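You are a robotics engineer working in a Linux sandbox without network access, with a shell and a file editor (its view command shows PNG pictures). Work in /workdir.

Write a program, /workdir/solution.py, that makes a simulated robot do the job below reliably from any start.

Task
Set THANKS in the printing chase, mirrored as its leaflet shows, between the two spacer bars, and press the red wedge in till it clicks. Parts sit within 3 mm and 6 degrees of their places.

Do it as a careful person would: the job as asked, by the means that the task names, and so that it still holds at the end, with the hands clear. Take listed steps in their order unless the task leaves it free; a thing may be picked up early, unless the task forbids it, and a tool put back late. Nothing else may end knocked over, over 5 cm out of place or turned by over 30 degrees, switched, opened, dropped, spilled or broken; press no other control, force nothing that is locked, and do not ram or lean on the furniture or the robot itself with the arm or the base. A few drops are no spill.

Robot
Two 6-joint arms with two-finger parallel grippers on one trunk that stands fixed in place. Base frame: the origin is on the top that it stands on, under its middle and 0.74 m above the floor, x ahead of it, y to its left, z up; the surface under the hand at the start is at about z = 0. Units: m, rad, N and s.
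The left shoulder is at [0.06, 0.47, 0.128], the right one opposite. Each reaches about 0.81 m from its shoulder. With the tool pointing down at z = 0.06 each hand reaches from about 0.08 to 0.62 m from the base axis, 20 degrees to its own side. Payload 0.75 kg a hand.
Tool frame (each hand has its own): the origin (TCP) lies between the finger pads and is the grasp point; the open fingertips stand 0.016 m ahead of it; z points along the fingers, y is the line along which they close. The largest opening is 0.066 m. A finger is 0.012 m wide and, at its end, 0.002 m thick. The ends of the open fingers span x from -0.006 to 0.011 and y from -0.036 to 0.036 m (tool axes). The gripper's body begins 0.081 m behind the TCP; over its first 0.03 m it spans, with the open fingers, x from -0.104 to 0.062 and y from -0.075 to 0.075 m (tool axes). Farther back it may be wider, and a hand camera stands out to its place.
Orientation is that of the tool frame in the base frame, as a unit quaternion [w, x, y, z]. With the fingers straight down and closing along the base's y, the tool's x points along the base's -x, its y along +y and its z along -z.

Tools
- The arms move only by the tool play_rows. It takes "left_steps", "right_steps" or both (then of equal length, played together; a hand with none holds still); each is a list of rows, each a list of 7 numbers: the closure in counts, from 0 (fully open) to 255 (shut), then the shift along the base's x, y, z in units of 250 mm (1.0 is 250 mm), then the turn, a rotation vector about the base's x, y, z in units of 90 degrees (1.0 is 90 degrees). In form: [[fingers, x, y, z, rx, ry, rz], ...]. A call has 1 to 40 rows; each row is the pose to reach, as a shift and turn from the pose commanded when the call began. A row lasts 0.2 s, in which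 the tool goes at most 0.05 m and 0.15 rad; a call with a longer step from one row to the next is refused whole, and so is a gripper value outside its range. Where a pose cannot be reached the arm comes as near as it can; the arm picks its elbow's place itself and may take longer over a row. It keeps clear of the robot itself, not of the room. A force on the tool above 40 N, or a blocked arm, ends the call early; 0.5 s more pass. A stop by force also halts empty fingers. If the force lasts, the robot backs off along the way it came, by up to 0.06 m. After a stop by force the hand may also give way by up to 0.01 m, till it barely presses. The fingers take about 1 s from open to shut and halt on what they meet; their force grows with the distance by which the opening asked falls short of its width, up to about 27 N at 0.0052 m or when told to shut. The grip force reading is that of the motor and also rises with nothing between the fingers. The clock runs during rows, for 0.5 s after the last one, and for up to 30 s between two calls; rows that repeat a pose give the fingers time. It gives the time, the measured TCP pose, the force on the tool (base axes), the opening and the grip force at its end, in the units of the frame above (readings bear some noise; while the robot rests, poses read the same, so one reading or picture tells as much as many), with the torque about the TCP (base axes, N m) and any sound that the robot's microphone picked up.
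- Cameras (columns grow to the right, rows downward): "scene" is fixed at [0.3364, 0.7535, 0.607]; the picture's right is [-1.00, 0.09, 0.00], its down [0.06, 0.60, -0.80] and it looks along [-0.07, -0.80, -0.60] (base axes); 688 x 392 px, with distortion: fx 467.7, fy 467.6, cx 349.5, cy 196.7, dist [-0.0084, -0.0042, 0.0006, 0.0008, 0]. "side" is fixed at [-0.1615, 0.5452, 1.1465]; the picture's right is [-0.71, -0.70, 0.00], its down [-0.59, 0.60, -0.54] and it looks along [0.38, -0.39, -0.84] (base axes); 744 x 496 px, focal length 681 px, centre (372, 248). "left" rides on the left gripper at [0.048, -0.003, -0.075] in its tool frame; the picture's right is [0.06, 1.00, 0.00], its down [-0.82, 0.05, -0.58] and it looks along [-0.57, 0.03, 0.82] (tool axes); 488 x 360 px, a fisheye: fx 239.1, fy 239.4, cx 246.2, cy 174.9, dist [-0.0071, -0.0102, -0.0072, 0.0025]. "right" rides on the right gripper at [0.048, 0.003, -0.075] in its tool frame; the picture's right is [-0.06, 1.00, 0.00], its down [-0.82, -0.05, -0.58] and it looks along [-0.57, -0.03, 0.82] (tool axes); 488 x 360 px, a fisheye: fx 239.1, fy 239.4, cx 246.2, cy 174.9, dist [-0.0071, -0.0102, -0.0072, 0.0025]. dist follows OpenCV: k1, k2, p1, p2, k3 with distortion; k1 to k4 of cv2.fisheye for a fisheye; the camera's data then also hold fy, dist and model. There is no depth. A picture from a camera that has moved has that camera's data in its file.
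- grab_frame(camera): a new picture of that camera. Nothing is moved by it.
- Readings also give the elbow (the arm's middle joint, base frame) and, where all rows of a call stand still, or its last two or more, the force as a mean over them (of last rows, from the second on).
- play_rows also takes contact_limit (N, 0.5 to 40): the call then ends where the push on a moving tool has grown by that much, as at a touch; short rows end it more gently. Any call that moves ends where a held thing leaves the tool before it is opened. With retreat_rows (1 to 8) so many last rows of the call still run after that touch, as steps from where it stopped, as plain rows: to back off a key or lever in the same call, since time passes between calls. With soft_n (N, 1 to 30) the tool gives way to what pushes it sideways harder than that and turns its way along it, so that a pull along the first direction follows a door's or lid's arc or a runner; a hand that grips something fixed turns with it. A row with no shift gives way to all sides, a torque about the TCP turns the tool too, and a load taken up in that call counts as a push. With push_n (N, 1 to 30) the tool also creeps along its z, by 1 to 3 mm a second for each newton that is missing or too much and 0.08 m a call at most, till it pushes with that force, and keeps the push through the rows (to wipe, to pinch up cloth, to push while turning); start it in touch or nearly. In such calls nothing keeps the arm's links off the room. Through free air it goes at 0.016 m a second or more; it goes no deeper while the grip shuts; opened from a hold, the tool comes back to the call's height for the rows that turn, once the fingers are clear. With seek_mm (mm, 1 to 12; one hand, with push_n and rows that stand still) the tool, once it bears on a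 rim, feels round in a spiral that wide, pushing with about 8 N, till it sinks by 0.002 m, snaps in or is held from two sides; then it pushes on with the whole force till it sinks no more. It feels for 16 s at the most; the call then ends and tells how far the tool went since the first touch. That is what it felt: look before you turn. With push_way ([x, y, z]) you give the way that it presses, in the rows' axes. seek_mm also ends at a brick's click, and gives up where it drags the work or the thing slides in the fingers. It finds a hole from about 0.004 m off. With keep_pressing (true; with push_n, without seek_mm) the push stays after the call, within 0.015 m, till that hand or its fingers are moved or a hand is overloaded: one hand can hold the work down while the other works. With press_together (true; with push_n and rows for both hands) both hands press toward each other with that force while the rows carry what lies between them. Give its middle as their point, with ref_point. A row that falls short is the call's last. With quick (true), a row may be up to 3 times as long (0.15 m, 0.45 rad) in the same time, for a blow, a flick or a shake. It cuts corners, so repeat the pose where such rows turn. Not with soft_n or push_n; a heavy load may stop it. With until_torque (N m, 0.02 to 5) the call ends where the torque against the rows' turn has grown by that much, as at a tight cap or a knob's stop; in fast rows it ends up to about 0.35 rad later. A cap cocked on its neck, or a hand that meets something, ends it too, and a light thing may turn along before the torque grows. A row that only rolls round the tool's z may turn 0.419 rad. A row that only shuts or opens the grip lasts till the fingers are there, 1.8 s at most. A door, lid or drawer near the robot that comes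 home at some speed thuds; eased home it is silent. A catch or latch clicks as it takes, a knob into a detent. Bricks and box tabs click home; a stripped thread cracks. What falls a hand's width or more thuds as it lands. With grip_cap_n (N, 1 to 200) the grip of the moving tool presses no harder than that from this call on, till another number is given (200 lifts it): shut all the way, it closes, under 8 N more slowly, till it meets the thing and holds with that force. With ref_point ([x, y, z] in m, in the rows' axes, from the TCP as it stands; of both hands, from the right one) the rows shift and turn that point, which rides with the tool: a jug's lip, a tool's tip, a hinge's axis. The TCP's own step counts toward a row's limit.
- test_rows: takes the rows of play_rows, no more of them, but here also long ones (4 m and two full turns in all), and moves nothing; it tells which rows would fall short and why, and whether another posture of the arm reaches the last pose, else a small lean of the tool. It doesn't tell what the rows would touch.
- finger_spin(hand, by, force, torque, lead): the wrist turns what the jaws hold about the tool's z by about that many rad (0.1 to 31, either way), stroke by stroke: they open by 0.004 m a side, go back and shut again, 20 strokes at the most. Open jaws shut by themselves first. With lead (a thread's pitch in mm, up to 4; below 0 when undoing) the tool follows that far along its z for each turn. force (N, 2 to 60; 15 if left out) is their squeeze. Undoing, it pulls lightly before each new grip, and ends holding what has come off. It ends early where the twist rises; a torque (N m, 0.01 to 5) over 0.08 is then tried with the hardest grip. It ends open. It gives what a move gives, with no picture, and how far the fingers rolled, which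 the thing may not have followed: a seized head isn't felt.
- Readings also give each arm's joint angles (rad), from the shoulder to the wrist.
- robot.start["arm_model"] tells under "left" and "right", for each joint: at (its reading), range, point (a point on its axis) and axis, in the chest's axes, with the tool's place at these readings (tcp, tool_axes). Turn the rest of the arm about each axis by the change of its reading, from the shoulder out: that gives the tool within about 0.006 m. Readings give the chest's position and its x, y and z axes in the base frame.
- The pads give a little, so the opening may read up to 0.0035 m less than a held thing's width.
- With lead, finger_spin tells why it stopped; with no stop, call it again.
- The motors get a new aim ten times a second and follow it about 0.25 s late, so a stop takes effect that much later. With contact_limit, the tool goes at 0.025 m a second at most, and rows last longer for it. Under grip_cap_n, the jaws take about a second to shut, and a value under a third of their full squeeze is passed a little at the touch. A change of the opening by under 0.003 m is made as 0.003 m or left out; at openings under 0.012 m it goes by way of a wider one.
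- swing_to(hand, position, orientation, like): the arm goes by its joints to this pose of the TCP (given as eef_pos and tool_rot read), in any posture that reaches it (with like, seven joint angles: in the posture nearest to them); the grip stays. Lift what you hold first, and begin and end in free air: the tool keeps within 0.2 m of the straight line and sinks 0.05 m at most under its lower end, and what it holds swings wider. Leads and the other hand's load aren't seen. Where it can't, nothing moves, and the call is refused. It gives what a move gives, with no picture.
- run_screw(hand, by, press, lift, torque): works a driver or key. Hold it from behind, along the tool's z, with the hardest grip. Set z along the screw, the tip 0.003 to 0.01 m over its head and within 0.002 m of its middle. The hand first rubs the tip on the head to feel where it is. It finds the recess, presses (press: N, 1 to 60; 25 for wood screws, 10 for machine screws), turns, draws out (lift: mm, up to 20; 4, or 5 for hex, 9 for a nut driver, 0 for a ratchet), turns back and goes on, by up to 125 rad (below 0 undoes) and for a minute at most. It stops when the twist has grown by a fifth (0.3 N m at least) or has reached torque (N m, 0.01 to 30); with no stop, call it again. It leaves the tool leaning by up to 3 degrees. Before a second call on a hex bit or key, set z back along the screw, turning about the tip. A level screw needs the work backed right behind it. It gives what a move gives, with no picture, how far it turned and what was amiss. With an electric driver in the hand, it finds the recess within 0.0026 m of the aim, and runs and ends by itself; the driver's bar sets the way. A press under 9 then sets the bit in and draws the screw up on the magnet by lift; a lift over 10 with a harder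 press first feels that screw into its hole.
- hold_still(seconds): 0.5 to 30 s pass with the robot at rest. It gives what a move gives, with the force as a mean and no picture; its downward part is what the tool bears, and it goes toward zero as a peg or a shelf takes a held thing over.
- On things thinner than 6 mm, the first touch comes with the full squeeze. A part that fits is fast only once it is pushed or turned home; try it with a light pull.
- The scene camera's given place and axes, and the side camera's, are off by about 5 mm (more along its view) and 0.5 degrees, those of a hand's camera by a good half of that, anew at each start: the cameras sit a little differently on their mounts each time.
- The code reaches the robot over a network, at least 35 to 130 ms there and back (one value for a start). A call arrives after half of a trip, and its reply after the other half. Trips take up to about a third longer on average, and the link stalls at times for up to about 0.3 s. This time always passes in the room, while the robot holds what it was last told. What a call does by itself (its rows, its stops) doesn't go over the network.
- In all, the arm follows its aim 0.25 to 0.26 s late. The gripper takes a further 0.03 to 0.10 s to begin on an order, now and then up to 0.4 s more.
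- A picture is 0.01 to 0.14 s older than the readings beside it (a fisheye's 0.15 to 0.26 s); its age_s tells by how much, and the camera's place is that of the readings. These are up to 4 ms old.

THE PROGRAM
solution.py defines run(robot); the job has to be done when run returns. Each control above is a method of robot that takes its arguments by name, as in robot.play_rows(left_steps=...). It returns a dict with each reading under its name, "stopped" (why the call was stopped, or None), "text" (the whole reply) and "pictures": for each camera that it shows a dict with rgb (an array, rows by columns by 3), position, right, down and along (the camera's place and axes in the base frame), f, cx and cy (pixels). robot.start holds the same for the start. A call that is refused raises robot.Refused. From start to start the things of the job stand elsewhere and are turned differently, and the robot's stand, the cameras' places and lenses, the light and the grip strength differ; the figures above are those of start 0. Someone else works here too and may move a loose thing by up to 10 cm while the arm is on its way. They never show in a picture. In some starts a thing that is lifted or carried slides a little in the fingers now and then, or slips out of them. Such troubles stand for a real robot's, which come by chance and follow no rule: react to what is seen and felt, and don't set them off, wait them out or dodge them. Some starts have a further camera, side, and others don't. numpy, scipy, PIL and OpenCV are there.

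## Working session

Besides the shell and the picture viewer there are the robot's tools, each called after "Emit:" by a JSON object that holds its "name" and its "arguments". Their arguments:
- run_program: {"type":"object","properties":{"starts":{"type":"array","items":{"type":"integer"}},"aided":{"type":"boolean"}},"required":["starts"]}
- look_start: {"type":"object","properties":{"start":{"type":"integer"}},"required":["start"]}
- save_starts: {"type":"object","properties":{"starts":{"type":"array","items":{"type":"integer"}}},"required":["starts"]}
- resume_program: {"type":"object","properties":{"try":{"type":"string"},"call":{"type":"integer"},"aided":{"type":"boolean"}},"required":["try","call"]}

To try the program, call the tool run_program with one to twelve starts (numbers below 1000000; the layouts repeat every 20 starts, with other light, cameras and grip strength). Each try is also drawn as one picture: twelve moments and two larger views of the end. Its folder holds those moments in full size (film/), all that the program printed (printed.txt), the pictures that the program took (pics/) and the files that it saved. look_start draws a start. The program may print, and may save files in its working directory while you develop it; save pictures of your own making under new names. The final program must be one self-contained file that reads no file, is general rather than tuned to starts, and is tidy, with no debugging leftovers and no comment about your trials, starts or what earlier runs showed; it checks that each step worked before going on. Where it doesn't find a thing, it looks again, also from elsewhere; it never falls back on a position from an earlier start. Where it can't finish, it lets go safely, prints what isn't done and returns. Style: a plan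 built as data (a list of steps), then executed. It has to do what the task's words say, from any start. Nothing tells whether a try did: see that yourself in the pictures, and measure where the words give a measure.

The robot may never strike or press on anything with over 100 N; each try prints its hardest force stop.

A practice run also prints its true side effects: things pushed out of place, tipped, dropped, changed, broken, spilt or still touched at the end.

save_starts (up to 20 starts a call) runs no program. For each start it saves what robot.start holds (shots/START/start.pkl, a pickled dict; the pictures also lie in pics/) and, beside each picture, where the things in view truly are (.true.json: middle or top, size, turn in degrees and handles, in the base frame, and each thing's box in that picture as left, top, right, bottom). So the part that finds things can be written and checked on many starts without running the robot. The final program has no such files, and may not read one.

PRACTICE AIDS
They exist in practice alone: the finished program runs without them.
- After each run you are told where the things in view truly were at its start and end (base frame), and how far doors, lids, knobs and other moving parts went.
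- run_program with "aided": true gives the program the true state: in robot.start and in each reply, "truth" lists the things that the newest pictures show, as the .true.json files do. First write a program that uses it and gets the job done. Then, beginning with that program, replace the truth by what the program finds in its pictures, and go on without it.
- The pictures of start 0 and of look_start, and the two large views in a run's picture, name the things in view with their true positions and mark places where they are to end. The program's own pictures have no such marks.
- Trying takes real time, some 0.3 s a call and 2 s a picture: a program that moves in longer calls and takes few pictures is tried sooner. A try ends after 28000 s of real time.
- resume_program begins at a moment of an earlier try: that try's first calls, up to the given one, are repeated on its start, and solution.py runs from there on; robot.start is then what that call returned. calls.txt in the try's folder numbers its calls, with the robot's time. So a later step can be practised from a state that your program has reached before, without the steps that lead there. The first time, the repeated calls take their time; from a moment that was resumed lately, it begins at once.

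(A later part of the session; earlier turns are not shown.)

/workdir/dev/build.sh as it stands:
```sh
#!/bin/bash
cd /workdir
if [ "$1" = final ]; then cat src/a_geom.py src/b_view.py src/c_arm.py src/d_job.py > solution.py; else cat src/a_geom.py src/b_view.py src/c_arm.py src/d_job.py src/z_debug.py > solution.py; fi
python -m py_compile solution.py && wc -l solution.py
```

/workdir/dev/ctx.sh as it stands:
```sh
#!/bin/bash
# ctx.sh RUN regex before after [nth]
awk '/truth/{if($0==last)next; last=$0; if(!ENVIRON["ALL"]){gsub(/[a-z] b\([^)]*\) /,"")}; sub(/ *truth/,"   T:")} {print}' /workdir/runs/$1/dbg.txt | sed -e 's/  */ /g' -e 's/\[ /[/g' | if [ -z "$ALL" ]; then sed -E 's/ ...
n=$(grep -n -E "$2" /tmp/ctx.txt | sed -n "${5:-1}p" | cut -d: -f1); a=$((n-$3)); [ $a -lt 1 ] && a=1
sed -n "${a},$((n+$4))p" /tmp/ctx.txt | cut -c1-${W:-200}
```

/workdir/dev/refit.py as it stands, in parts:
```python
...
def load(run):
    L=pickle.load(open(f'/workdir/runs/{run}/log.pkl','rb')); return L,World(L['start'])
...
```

Emit:
{"name": "resume_program", "arguments": {"try": "019_start5", "call": 322, "aided": true}}

```text
start 5: the program ran to its end; ended at 768 s after 111 calls; force stops 0; side effects: none; picture: runs/027_start5/film.png
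truly, at the start (base frame, m): letter s block middle [0.326, 0.309, 0.016], turned -86.0 degrees; letter k block middle [0.255, 0.302, 0.016], turned -81.0 degrees; letter n block middle [0.403, 0.257, 0.016], turned -86.0 degrees; letter a block middle [0.396, 0.317, 0.016], turned -82.0 degrees; letter h block middle [0.333, 0.249, 0.016], turned -81.0 degrees; letter t block middle [0.209, 0.073, 0.012], turned 179.0 degrees; spacer bar middle [0.363, -0.19, 0.012], turned 2.0 degrees; spacer bar middle [0.365, -0.236, 0.012], turned 2.0 degrees; locking wedge middle [0.367, -0.284, 0.021], turned 2.0 degrees; printing chase middle [0.34, 0.01, 0.01], turned -90.0 degrees; spacer tray middle [0.365, -0.238, 0.006], turned -88.0 degrees; letter e block middle [0.262, 0.241, 0.016], turned -88.0 degrees; letter r block middle [0.339, 0.188, 0.016], turned -88.0 degrees; type tray middle [0.333, 0.249, 0.006], turned -84.0 degrees; type leaflet middle [0.605, -0.032, 0.133], turned -88.0 degrees; folded cream t-shirt middle [0.305, -0.455, 0.031], turned -89.0 degrees
truly, at the end (base frame, m): letter s block middle [0.351, 0.084, 0.024], turned -90.0 degrees; letter k block middle [0.351, 0.056, 0.024], turned -90.0 degrees; letter n block middle [0.351, 0.025, 0.024], turned -90.0 degrees; letter a block middle [0.351, -0.004, 0.024], turned -90.0 degrees; letter h block middle [0.351, -0.034, 0.024], turned -90.0 degrees; letter t block middle [0.351, -0.062, 0.024], turned -90.0 degrees; spacer bar middle [0.323, 0.01, 0.02], turned -90.0 degrees; spacer bar middle [0.378, 0.011, 0.02], turned 90.0 degrees; locking wedge middle [0.306, 0.01, 0.029], turned 90.0 degrees; letter e block middle [0.262, 0.241, 0.016], turned -88.0 degrees; folded cream t-shirt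 middle [0.305, -0.455, 0.031], turned -89.0 degrees; folded cream t-shirt middle [0.315, -0.451, 0.01], turned -91.0 degrees; type tray middle [0.333, 0.249, 0.006], turned -84.0 degrees; spacer tray middle [0.365, -0.238, 0.006], turned -88.0 degrees; letter r block middle [0.339, 0.188, 0.016], turned -88.0 degrees; printing chase middle [0.34, 0.01, 0.01], turned -90.0 degrees
Done.
```

```bash
cd /workdir; grep -v -e '   truth' -e ' v[0-9]* bar ' runs/027_start5/dbg.txt | cut -c1-190 | sed -n '/still 255/,$p' | head -75
```

```text
   c334 still 255 {} w 14.9 (331.1 -195.6 25.9 y-172.8 t0.3) [ 0.2 -1.3  4.3]
   c335 mv r 6 (329.4 -197.0 67.4 y-172.9 t0.5) err [-1.7  -1.32 -2.07] [-0.19  0.24 -0.16] F [ 0.9 -0.5 -5.1] w 14.9 HELD bar d [-2  0  1] tilt 90 est 90
   c336 mv r 13 (314.9 -150.1 77.9 y-128.1 t12.7) err [1.26 0.46 1.2 ] [-0.24 -0.09 -0.5 ] F [ 5.   4.1 -1.8] w 14.8 HELD bar d [-2  0  1] tilt 99 est 100
   c337 mv r 13 (297.8 -103.1 91.6 y-82.3 t25.6) err [-0.08  1.04  2.21] [0.23 0.   0.2 ] F [ 5.4  5.7 -0.7] w 14.8 HELD bar d [-2  0 -1] tilt 90 est 91
   c338 mv r 23 (266.5 -11.6 109.5 y0.1 t44.9) err [ 0.09 -0.3  -1.84] [-0.06  0.04  0.14] F [0.4 0.  2.7] w 14.8 HELD bar d [-2  0  1] tilt 45 est 45
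   c339 still 120 {} w 34.8 (249.0 339.1 186.0 y90.2 t0.8) [ 1.2 -1.6  1. ]
   c340 mv l 15 (226.0 193.7 160.7 y130.6 t25.7) err [ 1.55  2.27 -3.73] [ 0.74  0.36 -0.49] F [0.7 0.2 2.9] w 34.8 
   c341 mv l 17 (199.0 46.2 139.0 y-179.9 t44.6) err [-0.96  2.44 -3.73] [ 0.39 -0.01  0.11] F [-1.4  5.5 -0.7] w 34.8 
   c342 mv l 7 (199.1 9.1 106.3 y-179.7 t44.0) err [-0.87  0.71 -1.16] [0.61 0.39 0.18] F [-3.1  5.9  1.9] w 34.8 
   c343 mv l 2 (199.3 4.9 110.3 y179.8 t45.8) err [-0.65 -3.48  2.87] [-0.79  0.13 -0.19] F [ 0.  -2.6  2.3] w 34.8 
   c344 mv l 1 (201.8 6.7 111.4 y-179.6 t45.7) err [ 1.78 -1.75  4.01] [-0.65 -0.36  0.38] F [ 4.2 -7.3 -1.8] w 34.8 
   c345 still 255 {} w 12.8 (200.3 7.7 110.8 y-179.9 t45.5) [ 1.1 -6.6  0. ]
   c346 still 120 {} w 34.8 (265.0 -11.5 106.8 y0.2 t44.6) [-0.8 -1.8  2.5]
   c347 mv r 7 (264.3 -44.7 143.5 y0.3 t44.8) err [-0.98  1.94  1.1 ] [ 0.19 -0.32  0.03] F [ 4.1  6.9 -2.1] w 34.8 
   c348 mv r 17 (256.9 -190.2 165.7 y-34.6 t26.2) err [-0.25  0.37  0.93] [ 0.07 -0.31  0.32] F [4.  4.7 0.5] w 34.8 
   c349 mv r 16 (250.6 -336.2 186.9 y-90.1 t0.7) err [0.55 0.25 0.9 ] [ 0.46 -0.49 -0.11] F [4.8 4.4 2.3] w 34.8 
> set_down 
   c351 mv l 22 (220.1 -10.5 115.9 y-146.2 t27.9) err [ 0.05  2.05 -2.23] [ 0.37 -0.32 -0.01] F [-2.6  7.9 -1.5] w 12.8 HELD bar d [-3 -3 -3] tilt 28 est 28
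   c352 mv l 23 (224.3 -32.9 71.8 y-89.9 t0.2) err [ 1.04 -0.01  0.67] [ 0.12 -0.17  0.06] F [-3.1 12.1 -1.9] w 12.8 HELD bar d [ 1 -1 -6] tilt 3 est 0
   c353 v2 chase 0.80/226 [343.26   9.73   0.07] | T 0.83/145 (11.0 -72.3 12.0 y-89.4 t0.1) | H 0.82/149 (8.6 -43.3 12.1 y-90.2 t0.0) | A 0.71/52 (7.6 -13.8 12.0 y-90.2 t0.0) | bar 1.00/36 (
   c354 mv l 5 (223.8 -35.0 38.2 y-89.8 t0.6) err [ 0.52 -2.2   4.29] [-0.39 -0.4   0.11] F [ 1.1 -1.4  1.8] w 12.8 HELD bar d [-2  2 -2] tilt 3 est 3
   c355 mv l 1 (221.5 -34.6 34.1 y-90.3 t0.1) err [-1.77 -1.73  0.12] [-0.02 -0.07 -0.32] F [ 1.5 -3.9  2.2] w 12.8 HELD bar d [-3  3  0] tilt 3 est 3
> release (-121.5 -14.5 5.5 y-90.5 t3.0)
   c356 still 175 {} w 20.8 (221.4 -34.1 33.9 y-90.4 t0.1) [-1.6  1.9 -1.1]
   c357 mv l 5 (221.3 -31.9 62.7 y-90.2 t0.4) err [-0.11  2.15 -3.32] [0.31 0.03 0.21] F [-0.6 -1.5 -3.4] w 20.8 
   c358 still 0 {} w 66.0 (221.7 -32.7 65.4 y-90.2 t0.3) [-1.2  0.  -2.9]
> locate bar
> pick ('bar', '(221.8 -4.5 3.0 y-90.4 t0.0)', 'left', '(-32.4 0.0 25.5 y180.0 t0.0)', 0.026, 0.1)
   c360 still 0 {} w 66.0 (221.8 -32.8 66.1 y-90.2 t0.2) [-0.3 -0.4 -1.9]
   c361 mv l 25 (222.3 -2.8 67.9 y179.9 t0.2) err [ 0.33 -0.36  0.64] [-0.2   0.13  0.19] F [ 2.4 -6.2 -2.4] w 66.0 
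   c362 mv l 25 (222.3 27.1 69.5 y89.5 t0.2) err [ 0.22 -0.79  0.99] [-0.02 -0.25 -0.06] F [ 2.5 -9.6 -0.9] w 66.0 
   c364 still 155 {} w 26.0 (223.2 27.4 69.8 y89.6 t0.3) [ 2.9 -8.5 -1.3]
   c365 mv l 4 (222.1 29.0 41.3 y89.4 t0.4) err [ 0.34 -0.77  0.82] [-0.14 -0.04 -0.2 ] F [ 0.3 -1.   3.2] w 26.0 
   c367 mv l 4 (221.9 29.9 25.2 y89.3 t0.3) err [ 0.15  0.53 -0.46] [-0.1  -0.04 -0.13] F [ 0.2 -2.5  2.4] w 26.0 
   c368 still 255 {} w 13.0 (221.9 30.0 24.8 y89.3 t0.3) [ 0.  -2.9  5. ]
   c369 mv l 6 (220.9 33.0 67.2 y89.1 t0.4) err [-0.96  2.97 -3.84] [ 0.61  0.38 -0.17] F [-1.1  1.4 -4.9] w 13.0 HELD bar d [-3  1  0] tilt 1 est 0
> insert ('bar', 'left')
   c370 mv l 6 (315.6 37.4 79.1 y89.7 t0.4) err [-0.22 -0.82 -0.03] [ 0.16 -0.12  0.11] F [-5.7  8.9 -1.6] w 13.0 HELD bar d [-4  1  0] tilt 1 est 0
   c371 v5 chase 0.96/167 [342.89   9.56   0.14] | T 0.96/24 (11.3 -72.6 12.0 y-89.2 t0.0) | H 0.50/22 (9.2 -43.2 12.0 y-90.0 t0.0) | N 0.86/73 (7.8 14.5 12.0 y-90.2 t0.0) | K 0.77/151 (8.9 
   c371 v5 chase 0.96/167 [342.88   9.57   0.13] | T 0.95/21 (11.3 -72.6 12.0 y-89.2 t0.0) | N 0.89/73 (7.9 14.5 12.0 y-90.2 t0.0) | K 0.77/151 (8.9 45.5 11.7 y-90.0 t0.1) | S 0.96/138 (9.5 
   c372 mv l 7 (317.4 37.3 51.0 y89.7 t0.5) err [ 2.28 -1.22  3.41] [-0.38 -0.18 -0.08] F [ 0.  -2.3  2.3] w 13.0 HELD bar d [-4  0  0] tilt 0 est 1
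   c373 mv l 1 (317.2 37.4 49.7 y89.5 t0.5) err [ 2.08 -1.12  2.11] [-0.53 -0.29  0.05] F [ 1.7 -1.7  2.9] w 13.0 HELD bar d [-4  0  0] tilt 0 est 1
   c374 mv l 1 (316.5 38.6 47.6 y89.7 t0.5) err [ 1.46  0.08 -0.02] [-0.2  -0.29  0.22] F [1.2 0.1 1.5] w 13.0 HELD bar d [-4  1  0] tilt 1 est 0
   c375 v6 chase 0.79/146 [342.82   9.48   0.15] | T 0.93/29 (11.4 -73.1 12.0 y-88.4 t0.0) | H 0.77/35 (8.9 -44.1 12.1 y-89.8 t0.0) | A 0.00/8 (7.6 -13.8 12.0 y-90.2 t0.0) | N 0.94/17 (7.8 1
   c375 v6 chase 0.79/146 [342.82   9.49   0.15] | T 0.93/29 (11.4 -73.1 12.0 y-88.4 t0.0) | H 0.77/35 (8.9 -44.1 12.1 y-89.8 t0.0) | N 0.94/17 (7.8 14.0 12.0 y-89.9 t0.0) | K 0.80/143 (9.2 
   c376 mv l 4 (323.5 39.8 46.1 y89.5 t0.6) err [-2.53  1.35 -1.52] [ 0.4   0.12 -0.12] F [-5.9  8.5 -0.5] w 13.0 HELD bar d [-5  1  0] tilt 1 est 0
   c377 mv l 2 (324.6 40.8 46.3 y89.4 t0.9) err [-1.43  2.34 -1.24] [ 0.32  0.32 -0.09] F [-6.6  9.  -0.2] w 13.0 HELD bar d [-5  1  0] tilt 1 est 1
   c378 mv l 2 (321.8 39.5 47.2 y89.5 t0.6) err [ 1.77  1.04 -0.4 ] [ 0.31  0.24 -0.12] F [  7.1 -10.   -1.2] w 12.8 HELD bar d [-5  0  0] tilt 1 est 0
   c379 mv l 1 (321.6 39.6 47.1 y89.5 t0.6) err [ 1.57  1.14 -0.5 ] [0. 0. 0.] F [ 3.9 -6.3 -1.9] w 12.8 HELD bar d [-5  1  0] tilt 1 est 0
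   c380 mv l 3 (319.4 39.3 41.9 y89.4 t3.0) err [-0.54 -0.51 -0.62] [ 0.25  0.35 -0.26] F [  5.2 -10.1  -2. ] w 12.8 HELD bar d [-4  1  0] tilt 3 est 3
   c381 mv l 4 (318.9 44.9 42.8 y89.2 t3.6) err [-1.08 -3.91  0.27] [-0.32  0.08 -0.47] F [  4.7 -12.4  -2.4] w 12.8 HELD bar d [-5  1  1] tilt 3 est 4
   c382 mv l 2 (318.8 45.2 43.3 y89.3 t3.9) err [-1.16 -3.71  0.8 ] [-0.64 -0.09 -0.38] F [  5.4 -12.   -2.6] w 12.8 HELD bar d [-5  0  0] tilt 4 est 4
   c383 mv l 3 (319.3 43.9 40.2 y89.4 t0.5) err [-0.65 -1.55  0.61] [-0.65 -0.11 -0.21] F [-3.4  5.7  0.5] w 12.8 HELD bar d [-4  1  0] tilt 0 est 1
   c384 mv l 1 (319.5 43.8 39.8 y89.4 t0.3) err [-0.47 -1.65  0.17] [-0.33 -0.1  -0.22] F [-4.4  5.6 -0.7] w 12.8 HELD bar d [-5  1  1] tilt 0 est 0
   c385 v7 chase 0.95/130 [342.81   9.35   0.17] | T 0.96/28 (11.4 -72.9 12.0 y-87.9 t0.0) | H 0.72/40 (8.9 -44.7 12.0 y-90.3 t0.0) | A 0.42/26 (8.2 -13.8 12.0 y-90.3 t0.0) | K 0.86/108 (11.
   c385 v7 chase 0.95/125 [342.78   9.36   0.15] | T 0.96/28 (11.4 -72.9 12.0 y-87.9 t0.0) | H 0.71/38 (8.9 -44.8 12.0 y-90.3 t0.0) | K 0.86/108 (11.0 45.4 11.9 y-90.0 t0.0) | S 0.90/146 (9.
> release (-24.7 1.3 15.4 y-90.4 t0.4)
   c386 still 186 {} w 17.8 (319.3 43.5 39.7 y89.3 t0.2) [ 0.7 -1.2 -0.1]
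   c387 mv l 4 (318.6 45.9 62.7 y89.3 t0.6) err [-0.72  2.42 -3.35] [0.71 0.26 0.06] F [-0.6  0.9 -4.7] w 17.8 
   c388 still 0 {} w 65.8 (318.7 45.7 63.4 y89.3 t0.5) [ 0.1 -0.1 -4.1]
   c389 v8 chase 0.78/370 [342.77   9.31   0.08] | T 0.97/117 (11.3 -73.0 12.0 y-89.2 t0.0) | H 0.83/163 (9.0 -44.7 11.9 y-90.2 t0.0) | A 0.80/121 (8.2 -14.7 12.0 y-89.7 t0.0) | N 0.81/99 (1
>> step 12 check the loose forme call 389
> inspect 
   c390 mv l 6 (318.1 47.6 104.4 y89.5 t0.4) err [ 0.44  1.78 -1.62] [-0.05 -0.14  0.12] F [-0.1  0.9 -4.5] w 65.8 
   c391 mv l 20 (251.4 334.7 191.3 y89.8 t1.0) err [ 1.37 -1.67  5.26] [-0.73 -0.74 -0.22] F [ 3.1 -3.9  1.8] w 65.8 
   c392 mv r 21 (343.9 -30.2 93.1 y-90.5 t0.9) err [ 1.09 -3.09 -2.94] [-0.6   0.65 -0.45] F [-5.7 -9.9 -1.9] w 34.8 
   c393 still 0 {} w 65.8 (343.8 -30.0 93.2 y-90.5 t0.9) [-4.2 -8.6 -0.3]
   c394 v9 chase 0.91/348 [342.8    9.32   0.1 ] | T 0.96/130 (11.0 -72.6 11.9 y-90.1 t0.1) | H 0.85/136 (8.8 -43.8 12.1 y-90.1 t0.0) | A 0.93/116 (8.0 -14.4 12.1 y-90.8 t0.0) | N 0.94/142 (
>> step 13 press the wedge in call 394
> locate wedge
> pick ('wedge', '(369.7 -284.4 2.6 y2.3 t0.0)', 'right', '(3.6 0.0 44.0 y180.0 t0.0)', 0.026, 0.1)
   c396 still 0 {} w 65.8 (343.7 -29.7 93.2 y-90.5 t0.6) [-4.8 -7.5 -2. ]
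   c397 mv r 15 (330.0 -155.4 90.8 y-133.9 t0.3) err [0.01 1.6  0.93] [ 0.21 -0.52  0.16] F [ 5.8  7.6 -0.5] w 65.8 
   c398 mv r 12 (373.0 -283.5 87.5 y-177.3 t0.5) err [-0.31  0.79  0.91] [ 0.44 -0.13  0.32] F [ 6.2  4.3 -0.8] w 65.8 
   c399 v10 wedge 0.97/70 (369.8 -284.1 1.3 y2.2 t0.0)
```

```bash
cd /workdir; dev/build.sh; cat > dev/sum.sh <<'E'
#!/bin/bash
# sum.sh RUN... : setbacks, picks and slides of runs
for r in "$@"; do echo "== $r"; grep -E 'SETBACK|^> set_down|Traceback|Error|!! c' /workdir/runs/$r/dbg.txt | cut -c1-130 | uniq -c | head -${N:-24}; grep '   truth' /workdir/runs/$r/dbg.txt | tail -1 | cut -c12-300; done
E
chmod +x dev/sum.sh
```

```text
1538 solution.py
```

Emit:
{"name": "run_program", "arguments": {"starts": [1,2,5,6,7,8], "aided": true}}

```text
start 1: the program ran to its end; ended at 974 s after 484 calls; force stops 3, the hardest at 50 N; side effects: none; picture: runs/028_start1/film.png
truly, at the start (base frame, m): letter s block middle [0.335, 0.308, 0.016], turned -107.0 degrees; letter k block middle [0.278, 0.333, 0.016], turned -97.0 degrees; letter n block middle [0.326, 0.253, 0.016], turned -106.0 degrees; letter a block middle [0.42, 0.252, 0.016], turned -176.0 degrees; letter h block middle [0.397, 0.18, 0.016], turned -92.0 degrees; letter t block middle [0.196, 0.059, 0.012], turned -158.0 degrees; spacer bar middle [0.338, -0.161, 0.012], turned -3.0 degrees; spacer bar middle [0.336, -0.207, 0.012], turned -3.0 degrees; locking wedge middle [0.333, -0.255, 0.021], turned -3.0 degrees; printing chase middle [0.34, 0.01, 0.01], turned -90.0 degrees; letter r block middle [0.34, 0.199, 0.016], turned -94.0 degrees; letter e block middle [0.269, 0.26, 0.016], turned -94.0 degrees; type tray middle [0.34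, 0.26, 0.006], turned -90.0 degrees; spacer tray middle [0.335, -0.209, 0.006], turned -93.0 degrees; type leaflet middle [0.6, 0.036, 0.133], turned -82.0 degrees
truly, at the end (base frame, m): letter s block middle [0.349, 0.084, 0.024], turned -90.0 degrees; letter k block middle [0.349, 0.056, 0.024], turned -90.0 degrees; letter n block middle [0.348, 0.025, 0.024], turned -90.0 degrees; letter a block middle [0.34, -0.004, 0.031], turned -92.0 degrees; letter h block middle [0.348, -0.035, 0.024], turned -90.0 degrees; letter t block middle [0.348, -0.063, 0.024], turned -90.0 degrees; spacer bar middle [0.377, 0.01, 0.02], turned 90.0 degrees; spacer bar middle [0.316, 0.011, 0.02], turned 90.0 degrees; locking wedge middle [0.333, -0.255, 0.021], turned -3.0 degrees; letter e block middle [0.269, 0.26, 0.016], turned -94.0 degrees; folded cream t-shirt middle [0.305, -0.455, 0.031], turned -89.0 degrees; type tray middle [0.34, 0.26, 0.006], turned -90.0 degrees; folded cream t-shirt middle [0.315, -0.451, 0.01], turned -91.0 degrees; letter r block middle [0.34, 0.199, 0.016], turned -94.0 degrees; spacer tray middle [0.335, -0.209, 0.006], turned -93.0 degrees; printing chase middle [0.34, 0.01, 0.01], turned -90.0 degrees
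set A: A slipped out of the left hand
set A: A is not where it was
check the loose forme: not seen in place: A
set A: A slipped out of the right hand
set A: A is not where it was
set A: A is not where it was
set A: the left arm stopped: stopped in row 26 (left hand): the force on the tool passed its limit at 42 N (the readings are from after the stop); the commanded pose is now the measured one
set A: the left arm stopped: stopped in row 4 (left hand): the force on the tool passed its limit at 48 N (the readings are from after the stop); the commanded pose is now the measured one
set A: the left arm stopped: stopped in row 3 (left hand): the force on the tool passed its limit at 50 N (the readings are from after the stop); the commanded pose is now the measured one
Not done: set A; check the loose forme; press the wedge in; check the locked forme

start 2: the program ran to its end; ended at 684 s after 402 calls; force stops 0; side effects: none; picture: runs/028_start2/film.png
truly, at the start (base frame, m): letter s block middle [0.34, 0.321, 0.016], turned -92.0 degrees; letter k block middle [0.269, 0.321, 0.016], turned -87.0 degrees; letter n block middle [0.402, 0.214, 0.016], turned 30.0 degrees; letter a block middle [0.401, 0.298, 0.016], turned -22.0 degrees; letter h block middle [0.34, 0.26, 0.016], turned -87.0 degrees; letter t block middle [0.269, 0.199, 0.016], turned -88.0 degrees; spacer bar middle [0.344, -0.181, 0.012], turned -5.0 degrees; spacer bar middle [0.34, -0.227, 0.012], turned -5.0 degrees; locking wedge middle [0.336, -0.275, 0.021], turned -5.0 degrees; type tray middle [0.34, 0.26, 0.006], turned -90.0 degrees; letter r block middle [0.34, 0.199, 0.016], turned -94.0 degrees; printing chase middle [0.34, 0.01, 0.01], turned -90.0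 degrees; letter e block middle [0.269, 0.26, 0.016], turned -94.0 degrees; spacer tray middle [0.34, -0.229, 0.006], turned -95.0 degrees; type leaflet middle [0.61, -0.015, 0.133], turned -92.0 degrees; folded cream t-shirt middle [0.305, -0.455, 0.031], turned -89.0 degrees
truly, at the end (base frame, m): letter s block middle [0.35, 0.084, 0.024], turned -90.0 degrees; letter k block middle [0.35, 0.056, 0.024], turned -90.0 degrees; letter n block middle [0.35, 0.025, 0.024], turned 90.0 degrees; letter a block middle [0.351, -0.004, 0.024], turned -90.0 degrees; letter h block middle [0.351, -0.034, 0.024], turned -90.0 degrees; letter t block middle [0.351, -0.062, 0.024], turned 90.0 degrees; spacer bar middle [0.378, 0.01, 0.02], turned 90.0 degrees; spacer bar middle [0.324, 0.01, 0.02], turned 90.0 degrees; locking wedge middle [0.306, 0.01, 0.029], turned 90.0 degrees; letter e block middle [0.263, 0.26, 0.016], turned -94.0 degrees; folded cream t-shirt middle [0.305, -0.455, 0.031], turned -89.0 degrees; type tray middle [0.334, 0.26, 0.006], turned -90.0 degrees; folded cream t-shirt middle [0.315, -0.451, 0.01], turned -91.0 degrees; spacer tray middle [0.34, -0.229, 0.006], turned -95.0 degrees; letter r block middle [0.333, 0.199, 0.016], turned -94.0 degrees; printing chase middle [0.34, 0.01, 0.01], turned -90.0 degrees
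set H: H is not where it was
press the wedge in: wedge is not where it was
Done.

start 5: the program ran to its end; ended at 937 s after 519 calls; force stops 0; side effects: none; picture: runs/028_start5/film.png
truly, at the start (base frame, m): letter s block middle [0.326, 0.309, 0.016], turned -86.0 degrees; letter k block middle [0.255, 0.302, 0.016], turned -81.0 degrees; letter n block middle [0.403, 0.257, 0.016], turned -86.0 degrees; letter a block middle [0.396, 0.317, 0.016], turned -82.0 degrees; letter h block middle [0.333, 0.249, 0.016], turned -81.0 degrees; letter t block middle [0.209, 0.073, 0.012], turned 179.0 degrees; spacer bar middle [0.363, -0.19, 0.012], turned 2.0 degrees; spacer bar middle [0.365, -0.236, 0.012], turned 2.0 degrees; locking wedge middle [0.367, -0.284, 0.021], turned 2.0 degrees; printing chase middle [0.34, 0.01, 0.01], turned -90.0 degrees; spacer tray middle [0.365, -0.238, 0.006], turned -88.0 degrees; letter e block middle [0.262, 0.241, 0.016], turned -88.0 degrees; letter r block middle [0.339, 0.188, 0.016], turned -88.0 degrees; type tray middle [0.333, 0.249, 0.006], turned -84.0 degrees; type leaflet middle [0.605, -0.032, 0.133], turned -88.0 degrees; folded cream t-shirt middle [0.305, -0.455, 0.031], turned -89.0 degrees
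truly, at the end (base frame, m): letter s block middle [0.351, 0.084, 0.024], turned -90.0 degrees; letter k block middle [0.351, 0.056, 0.024], turned -90.0 degrees; letter n block middle [0.351, 0.025, 0.024], turned -90.0 degrees; letter a block middle [0.351, -0.004, 0.024], turned -90.0 degrees; letter h block middle [0.351, -0.035, 0.024], turned -90.0 degrees; letter t block middle [0.351, -0.063, 0.024], turned -90.0 degrees; spacer bar middle [0.378, 0.011, 0.02], turned 90.0 degrees; spacer bar middle [0.324, 0.009, 0.02], turned 90.0 degrees; locking wedge middle [0.306, 0.01, 0.029], turned 90.0 degrees; letter e block middle [0.262, 0.241, 0.016], turned -88.0 degrees; folded cream t-shirt middle [0.305, -0.455, 0.031], turned -89.0 degrees; folded cream t-shirt middle [0.315, -0.451, 0.01], turned -91.0 degrees; type tray middle [0.333, 0.249, 0.006], turned -84.0 degrees; spacer tray middle [0.365, -0.238, 0.006], turned -88.0 degrees; letter r block middle [0.339, 0.188, 0.016], turned -88.0 degrees; printing chase middle [0.34, 0.01, 0.01], turned -90.0 degrees
set H: H is not where it was
set H: H was not found
set H: H is not where it was
press the wedge in: wedge is not where it was
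Done.

start 6: the program ran to its end; ended at 754 s after 443 calls; force stops 0; side effects: none; picture: runs/028_start6/film.png
truly, at the start (base frame, m): letter s block middle [0.328, 0.206, 0.016], turned -90.0 degrees; letter k block middle [0.257, 0.203, 0.016], turned -85.0 degrees; letter n block middle [0.402, 0.133, 0.016], turned -139.0 degrees; letter a block middle [0.399, 0.208, 0.016], turned -86.0 degrees; letter h block middle [0.331, 0.145, 0.016], turned -85.0 degrees; letter t block middle [0.201, -0.03, 0.012], turned 89.0 degrees; spacer bar middle [0.336, -0.288, 0.012], turned -10.0 degrees; spacer bar middle [0.33, -0.319, 0.012], turned -10.0 degrees; locking wedge middle [0.321, -0.367, 0.021], turned -10.0 degrees; letter r block middle [0.333, 0.084, 0.016], turned -92.0 degrees; type tray middle [0.331, 0.145, 0.006], turned -88.0 degrees; letter e block middle [0.26, 0.142, 0.016], turned -92.0 degrees; printing chase middle [0.34, -0.09, 0.01], turned -90.0 degrees; spacer tray middle [0.33, -0.321, 0.006], turned -100.0 degrees; type leaflet middle [0.594, -0.153, 0.133], turned -87.0 degrees; folded cream t-shirt middle [0.305, -0.555, 0.031], turned -89.0 degrees
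truly, at the end (base frame, m): letter s block middle [0.351, -0.016, 0.024], turned -90.0 degrees; letter k block middle [0.351, -0.044, 0.024], turned -90.0 degrees; letter n block middle [0.351, -0.075, 0.024], turned -90.0 degrees; letter a block middle [0.351, -0.104, 0.024], turned -90.0 degrees; letter h block middle [0.351, -0.134, 0.024], turned -90.0 degrees; letter t block middle [0.351, -0.163, 0.024], turned -90.0 degrees; spacer bar middle [0.378, -0.089, 0.02], turned 90.0 degrees; spacer bar middle [0.324, -0.09, 0.02], turned 90.0 degrees; locking wedge middle [0.306, -0.09, 0.029], turned 90.0 degrees; spacer tray middle [0.33, -0.321, 0.006], turned -100.0 degrees; letter e block middle [0.26, 0.142, 0.016], turned -92.0 degrees; folded cream t-shirt middle [0.305, -0.555, 0.031], turned -89.0 degrees; type tray middle [0.331, 0.145, 0.006], turned -88.0 degrees; folded cream t-shirt middle [0.315, -0.551, 0.01], turned -91.0 degrees; printing chase middle [0.34, -0.09, 0.01], turned -90.0 degrees; letter r block middle [0.333, 0.084, 0.016], turned -92.0 degrees
press the wedge in: wedge is not where it was
Done.

start 7: the program ran to its end; ended at 757 s after 458 calls; force stops 0; side effects: none; picture: runs/028_start7/film.png
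truly, at the start (base frame, m): letter s block middle [0.34, 0.221, 0.016], turned -92.0 degrees; letter k block middle [0.276, 0.088, 0.016], turned -21.0 degrees; letter n block middle [0.427, 0.101, 0.016], turned 84.0 degrees; letter a block middle [0.401, 0.208, 0.016], turned 89.0 degrees; letter h block middle [0.34, 0.16, 0.016], turned -87.0 degrees; letter t block middle [0.192, -0.032, 0.012], turned -81.0 degrees; spacer bar middle [0.33, -0.263, 0.012], turned -5.0 degrees; spacer bar middle [0.326, -0.308, 0.012], turned -5.0 degrees; locking wedge middle [0.321, -0.356, 0.021], turned -5.0 degrees; letter r block middle [0.34, 0.099, 0.016], turned -94.0 degrees; letter e block middle [0.269, 0.16, 0.016], turned -94.0 degrees; type tray middle [0.34, 0.16, 0.006], turned -90.0 degrees; spacer tray middle [0.325, -0.31, 0.006], turned -95.0 degrees; printing chase middle [0.34, -0.09, 0.01], turned -90.0 degrees; type leaflet middle [0.58, -0.063, 0.133], turned -90.0 degrees; folded cream t-shirt middle [0.305, -0.555, 0.031], turned -89.0 degrees
truly, at the end (base frame, m): letter s block middle [0.351, -0.016, 0.024], turned -90.0 degrees; letter k block middle [0.351, -0.044, 0.024], turned -90.0 degrees; letter n block middle [0.351, -0.075, 0.024], turned 90.0 degrees; letter a block middle [0.351, -0.104, 0.024], turned -90.0 degrees; letter h block middle [0.351, -0.134, 0.024], turned -90.0 degrees; letter t block middle [0.351, -0.162, 0.024], turned -90.0 degrees; spacer bar middle [0.378, -0.09, 0.02], turned 90.0 degrees; spacer bar middle [0.324, -0.09, 0.02], turned 90.0 degrees; locking wedge middle [0.306, -0.09, 0.029], turned 90.0 degrees; spacer tray middle [0.325, -0.31, 0.006], turned -95.0 degrees; letter e block middle [0.269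, 0.16, 0.016], turned -94.0 degrees; type tray middle [0.34, 0.16, 0.006], turned -90.0 degrees; folded cream t-shirt middle [0.305, -0.555, 0.031], turned -89.0 degrees; folded cream t-shirt middle [0.315, -0.551, 0.01], turned -91.0 degrees; letter r block middle [0.34, 0.099, 0.016], turned -94.0 degrees; printing chase middle [0.34, -0.09, 0.01], turned -90.0 degrees
press the wedge in: wedge is not where it was
Done.

start 8: the program ran to its end; ended at 1178 s after 725 calls; force stops 0; side effects: none; picture: runs/028_start8/film.png
truly, at the start (base frame, m): letter s block middle [0.291, 0.215, 0.016], turned -13.0 degrees; letter k block middle [0.415, 0.103, 0.016], turned 9.0 degrees; letter n block middle [0.405, 0.161, 0.016], turned -91.0 degrees; letter a block middle [0.399, 0.236, 0.016], turned -116.0 degrees; letter h block middle [0.334, 0.16, 0.016], turned -86.0 degrees; letter t block middle [0.264, 0.098, 0.016], turned -87.0 degrees; spacer bar middle [0.344, -0.271, 0.012], turned -2.0 degrees; spacer bar middle [0.342, -0.317, 0.012], turned -2.0 degrees; locking wedge middle [0.354, -0.379, 0.014], turned 178.0 degrees; letter r block middle [0.335, 0.099, 0.016], turned -93.0 degrees; letter e block middle [0.263, 0.159, 0.016], turned -93.0 degrees; type tray middle [0.334, 0.16, 0.006], turned -89.0 degrees; spacer tray middle [0.342, -0.319, 0.006], turned -92.0 degrees; printing chase middle [0.34, -0.09, 0.01], turned -90.0 degrees; type leaflet middle [0.592, -0.017, 0.133], turned -95.0 degrees; folded cream t-shirt middle [0.305, -0.555, 0.031], turned -89.0 degrees
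truly, at the end (base frame, m): letter s block middle [0.351, -0.016, 0.024], turned -90.0 degrees; letter k block middle [0.351, -0.044, 0.024], turned -90.0 degrees; letter n block middle [0.351, -0.075, 0.024], turned -90.0 degrees; letter a block middle [0.351, -0.104, 0.024], turned -90.0 degrees; letter h block middle [0.351, -0.134, 0.024], turned 90.0 degrees; letter t block middle [0.351, -0.162, 0.024], turned -90.0 degrees; spacer bar middle [0.378, -0.09, 0.02], turned 90.0 degrees; spacer bar middle [0.324, -0.09, 0.02], turned 90.0 degrees; locking wedge middle [0.306, -0.09, 0.029], turned 89.0 degrees; spacer tray middle [0.342, -0.319, 0.006], turned -92.0 degrees; letter e block middle [0.263, 0.159, 0.016], turned -93.0 degrees; type tray middle [0.334, 0.161, 0.006], turned -89.0 degrees; folded cream t-shirt middle [0.305, -0.555, 0.031], turned -89.0 degrees; folded cream t-shirt middle [0.315, -0.551, 0.01], turned -91.0 degrees; letter r block middle [0.335, 0.1, 0.016], turned -93.0 degrees; printing chase middle [0.34, -0.09, 0.01], turned -90.0 degrees
set H: not seen in place: H
set H: H is not where it was
set H: H is not where it was
Done.
```

```bash
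cd /workdir; grep -v -e '   truth' -e ' mv ' -e 'still' runs/028_start2/dbg.txt | sed -n '/>> step 10/,/>> step 11/p' | cut -c1-260 | head -40; grep -E ' v[0-9]+ .*T [01]\.' runs/028_start2/dbg.txt | head -5 | cut -c1-420
```

```text
>> step 10 set T call 244
> locate T
> locate T
> pick ('T', '(259.1 199.3 3.2 y92.3 t0.0)', 'left', '(-3.6 0.0 29.5 y0.0 t0.0)', 0.052, 5.2)
   c249 v53 T 0.67/150 (261.6 200.8 4.3 y92.4 t0.0)
   c249 v53 T 0.67/150 (261.7 200.9 4.8 y92.5 t0.0)
   c252 v54 T 0.64/150 (262.0 200.7 4.0 y92.1 t0.1)
   c252 v54 T 0.63/150 (262.1 200.7 4.3 y92.1 t0.1)
> set_down 
   c262 v55 T 0.79/119 (1.0 0.0 26.8 y0.1 t0.2) =(-117.1 -11.3 47.7 y-90.0 t0.6)
   c262 v55 chase 0.52/213 [340.75  12.97   0.17] | H 0.78/169 (8.1 -44.9 11.9 y-91.0 t0.0) | A 0.84/112 (8.5 -14.2 12.0 y-90.0 t0.0) | N 0.80/85 (8.5 14.7 12.0 y-89.9 t0.0) | bar 0.00/34 (36.4 -0.8 12.0 y90.2 t0.0) | T 0.79/119 (1.0 0.0 26.9 y0.1 t0.2) =(-119
   c262 v55 chase 0.82/154 [340.66  12.94   0.11] | H 0.80/190 (8.5 -44.6 12.0 y-90.9 t0.1) | A 0.80/143 (9.0 -13.9 12.0 y-90.3 t0.1) | N 0.79/118 (8.8 15.2 12.0 y-89.6 t0.1) | T 0.79/119 (1.0 0.0 26.9 y0.1 t0.2) =(-118.9 -10.2 48.2 y-90.0 t0.6)
> release (-123.2 -13.5 1.2 y-91.0 t0.7)
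> locate T
> pick ('T', '(217.5 -0.6 3.0 y-90.8 t0.0)', 'right', '(-3.6 0.0 29.5 y0.0 t0.0)', 0.052, 0.1)
   c274 v56 T 0.91/150 (218.2 1.1 1.8 y-90.8 t0.0)
   c274 v56 T 0.91/150 (218.3 1.2 1.5 y-90.8 t0.1)
   c279 v57 T 0.90/150 (218.4 1.1 0.9 y-90.9 t0.1)
   c279 v57 T 0.91/150 (218.4 1.2 0.6 y-90.9 t0.1)
> insert ('T', 'right')
   c289 v58 T 0.74/105 (2.6 -0.4 28.4 y0.3 t0.3) =(8.7 -76.4 49.8 y-90.5 t0.5)
   c289 v58 chase 0.97/327 [340.33  13.01   0.04] | H 0.58/66 (8.3 -44.1 12.0 y-90.9 t0.0) | A 0.91/128 (8.7 -14.0 12.0 y-90.3 t0.0) | N 0.81/155 (8.9 15.1 12.0 y-90.0 t0.0) | K 0.95/127 (8.7 46.4 12.0 y-90.4 t0.0) | S 0.95/100 (8.8 74.8 12.0 y-90.0 t0.0) | ba
   c289 v58 chase 0.97/328 [340.33  13.01   0.04] | A 0.91/128 (8.7 -14.0 12.0 y-90.3 t0.0) | N 0.82/154 (8.9 15.1 12.0 y-90.0 t0.0) | K 0.95/126 (8.7 46.4 12.0 y-90.4 t0.0) | S 0.95/100 (8.8 74.8 12.0 y-90.0 t0.0) | bar 0.93/73 (36.3 -0.5 12.1 y90.1 t0.0) | T
   c293 v59 T 0.84/101 (2.8 -0.5 28.1 y0.3 t0.2) =(7.6 -75.8 23.4 y-90.0 t0.0)
   c293 v59 chase 0.86/320 [340.19  13.    -0.01] | H 0.81/109 (8.5 -44.0 11.9 y-90.8 t0.0) | A 0.88/128 (8.8 -14.0 12.0 y-90.7 t0.0) | N 0.81/136 (8.9 15.2 12.0 y-90.3 t0.0) | K 0.89/119 (8.6 46.3 12.1 y-90.6 t0.1) | S 0.75/110 (8.7 74.8 12.0 y-90.2 t0.0) | b
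   c298 v60 T 0.85/102 (2.5 -0.2 28.7 y0.3 t0.3) =(6.7 -72.0 16.6 y-90.0 t0.4)
   c298 v60 chase 0.87/299 [340.34  12.95  -0.03] | H 0.94/95 (9.2 -42.9 11.9 y-89.9 t0.0) | A 0.96/99 (9.4 -13.3 11.9 y-90.1 t0.0) | N 0.78/136 (9.2 15.4 12.1 y-89.9 t0.0) | K 0.95/112 (8.7 46.5 12.1 y-90.2 t0.0) | S 0.78/103 (8.8 74.8 12.1 y-89.9 t0.0) | bar
> release (10.4 -71.0 15.8 y-89.9 t0.3)
   c304 v61 chase 0.91/435 [340.41  12.75  -0.02] | T 0.89/127 (9.6 -72.8 11.9 y-90.1 t0.0) | H 0.93/141 (10.6 -43.6 11.9 y-89.7 t0.0) | A 0.91/118 (10.5 -13.9 11.9 y-90.3 t0.0) | N 0.77/157 (10.0 15.2 11.9 y-90.0 t0.0) | K 0.95/129 (9.3 46.4 12.1 y-90.1 t0.0)
>> step 11 set the near bar call 304
   c21 v7 H 0.89/150 (344.4 269.1 6.4 y-85.6 t0.0) | T 0.97/143 (274.5 206.6 5.3 y-86.4 t0.1) | R 0.84/163 (345.6 208.2 5.4 y-92.6 t0.1) | N 0.97/181 (407.6 224.3 4.3 y-148.5 t0.1) | E 0.93/133 (273.2 268.0 4.4 y-92.7 t0.0)
   c24 v8 S 1.00/120 (343.2 330.5 5.1 y-90.5 t0.0) | A 0.98/165 (404.7 308.8 4.5 y-21.4 t0.0) | H 0.87/171 (344.5 269.8 5.6 y-85.6 t0.0) | K 0.95/164 (272.2 329.1 5.8 y-86.5 t0.0) | T 0.99/146 (274.5 207.0 4.8 y-86.3 t0.1) | E 0.85/155 (273.4 267.7 4.3 y-92.5 t0.0) | R 0.92/181 (345.5 209.0 5.3 y-92.9 t0.1)
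   c215 v47 H 0.88/190 (330.6 313.4 5.4 y-87.6 t0.1) | T 0.75/92 (259.1 199.3 3.2 y92.3 t0.0)
   c249 v53 T 0.67/150 (261.6 200.8 4.3 y92.4 t0.0)
   c249 v53 T 0.67/150 (261.7 200.9 4.8 y92.5 t0.0)
```

```bash
cd /workdir; cat dev/off.py dev/refit.py | head -50; python - <<'E'
import pickle
L=pickle.load(open('/workdir/runs/028_start2/log.pkl','rb')); last=None
for k,v in enumerate(L['views']):
    t=[t['centre'] for t in v['truth'] if t['name']=='type tray']
    if t and t!=last: print(k,v['call'],t); last=t
E
for s in 2 5 6 7; do NOT='   truth' dev/ctx.sh 028_start$s 'wedge is not where' 4 3 | cut -c1-200; done
```

```text
import sys,pickle,time
exec(''.join(open('/workdir/src/%s.py'%n).read() for n in ('a_geom','b_view','c_arm','d_job')))
np.set_printoptions(precision=3,suppress=True,linewidth=170)
def fmt(G): return '(%.1f %.1f %.1f y%.1f t%.1f)' % (*G[:3, 3] * 1e3, yaw_of(G) / DEG, np.arccos(np.clip(G[2, 2],-1,1)) / DEG)
def drawfit(W,view,f,sc=2):
    im=cv2.resize(view.image[:,:,::-1].clip(0,255).astype(np.uint8),None,fx=sc,fy=sc,interpolation=cv2.INTER_CUBIC); C=W.camera(view,f.x)[0]
    for p,(loc,found,n,w) in f.matches.items():
        G=W.frame(p.on,view.q,f.x)[0]@f.poses[p] if p else W.frame(view.hand,view.q,f.x)[0]
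        uv=view.project(C,apply(G,loc)); r=((uv-found)*n).sum(1)
        for u,rr,ww in zip(uv,r,w): cv2.circle(im,tuple(np.round((u+.5)*sc-.5).astype(int).tolist()),1,(0,255,0) if abs(rr)<1 and ww>0 else (0,0,255),-1)
    return im
def mont(ims,n=2,name='/workdir/tmp/a.png'):
    ims=list(ims)
    while len(ims)%n: ims.append(ims[0]*0)
    cv2.imwrite(name,np.vstack([np.hstack(ims[i:i+n]) for i in range(0,len(ims),n)]))
# re-run the logged fits of runs with the current vision code: python dev/refit.py RUN...
exec(open('/workdir/dev/off.py').read())
def load(run):
    L=pickle.load(open(f'/workdir/runs/{run}/log.pkl','rb')); return L,World(L['start'])
def restore(W,v,f):
    W.x,W.P=f['x'].copy(),f['P'].copy(); sp={}
    for p,(n,on,loc,s) in zip(W.parts+[W.chase],f['parts']):
        p.on,p.local=on,loc.copy()
        if s is not None: sp[p]=s
    return View(v['pic'],v['hand'],v['q'],v['width'],W.mount(v['hand'])),sp
if __name__=='__main__' and len(sys.argv)>1 and sys.argv[0].endswith('refit.py'):
    Q=collections.defaultdict(list); pics={}
    for run in sys.argv[2:]:
        L,W=load(run)
        for i,v in enumerate(L['views']):
            if 'fits' not in v: continue
            view,sp=restore(W,v,v['fits'][0]); f=W.fit(view,sp,**v['fits'][0]['k']); pics[run,i]=drawfit(W,view,f)
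            for p,q in f.quality.items():
                if p and len(f.matches[p][0])>25:
                    Q[('letter' if p.name in LETTERS else p.name)+'-'+('held' if p.on==view.hand else p.on)].append((q,np.arccos(min(1,abs(f.poses[p][2,2])))/DEG,f.poses[p][2,3]*1e3,(run,i),p.name))
    for k,a in sorted(Q.items()):
        a.sort(key=lambda t:t[0]); b=np.array([t[:3] for t in a]); print(k,len(a),'q',np.percentile(b[:,0],[0,10,50]),'tilt',np.percentile(b[:,1],[50,100]),'z %.1f'%np.median(b[:,2]),[t[3][0][4:]+':%d%s'%(t[3][1],t[4][0]) for t in a[:4]])
    mont([pics[t[3]][:640,150:830] for k in sys.argv[1].split(',') for t in Q[k][:4//len(sys.argv[1].split(','))]])
0 4 [[0.34, 0.26, 0.006]]
55 262 [[0.334, 0.26, 0.006]]
 c353 v69 wedge 0.63/41 (267.3 -465.5 4.7 y100.9 t22.8)
 c353 v69 wedge 0.45/117 (341.0 -255.5 12.2 y-5.0 t90.0)
 c353 v69 wedge 0.24/118 (346.0 -266.8 29.2 y-6.3 t84.2)
 c353 v69 wedge 0.99/100 (338.0 -271.3 4.3 y174.8 t0.3)
!! SETBACK wedge is not where it was
>> step 12 check the loose forme call 353
> inspect 
 c354 mv r 13 (334.7 -252.9 60.3 y137.8 t24.5) err [-3.39 -1.61 -4.18] [-0.54 0.63 -0.08] F [-5.4 -2.5 -0.2] w 66.1 
 c463 v91 wedge 0.52/25 (255.0 -502.3 5.4 y51.5 t6.0)
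 c463 v91 wedge 0.18/119 (366.6 -286.6 13.0 y1.6 t90.0)
 c463 v91 wedge 0.20/119 (368.2 -284.9 8.9 y1.1 t89.5)
 c463 v91 wedge 0.99/99 (368.6 -280.0 5.3 y2.2 t0.3)
!! SETBACK wedge is not where it was
>> step 12 check the loose forme call 463
> inspect 
 c464 mv r 25 (329.2 -188.1 72.4 y-174.5 t17.8) err [-0.77 -3.1 -3.1 ] [-0.46 0.77 -0.85] F [-5.4 -5.2 -0.9] w 66.0 
 c396 v76 wedge 0.35/105 (319.4 -363.2 22.9 y-5.0 t41.9)
 c396 v76 wedge 0.20/118 (321.9 -402.4 13.2 y169.4 t90.0)
 c396 v76 wedge 0.28/112 (320.9 -399.6 26.7 y169.1 t78.9)
 c396 v76 wedge 0.92/95 (318.9 -370.0 2.4 y169.9 t0.1)
!! SETBACK wedge is not where it was
>> step 12 check the loose forme call 396
> inspect 
 c397 mv r 10 (339.4 -130.8 93.2 y-90.1 t0.9) err [-0.13 -2.96 -2.78] [-0.72 0.6 -0.07] F [-5. -5.6 0.4] w 66.0 
 c414 v76 wedge 0.81/106 (317.5 -360.9 23.3 y175.4 t55.6)
 c414 v76 wedge 0.19/116 (317.8 -358.8 12.5 y-5.4 t90.0)
 c414 v76 wedge 0.19/118 (317.6 -357.7 9.1 y-5.1 t89.5)
 c414 v76 wedge 0.98/99 (318.2 -352.7 5.2 y175.1 t0.3)
!! SETBACK wedge is not where it was
>> step 12 check the loose forme call 414
> inspect 
 c415 mv r 25 (322.0 -272.5 72.3 y-177.8 t17.0) err [-2.25 -2.6 -3.34] [-0.33 0.64 -0.33] F [-3.9 -2.1 1.4] w 66.1 
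```

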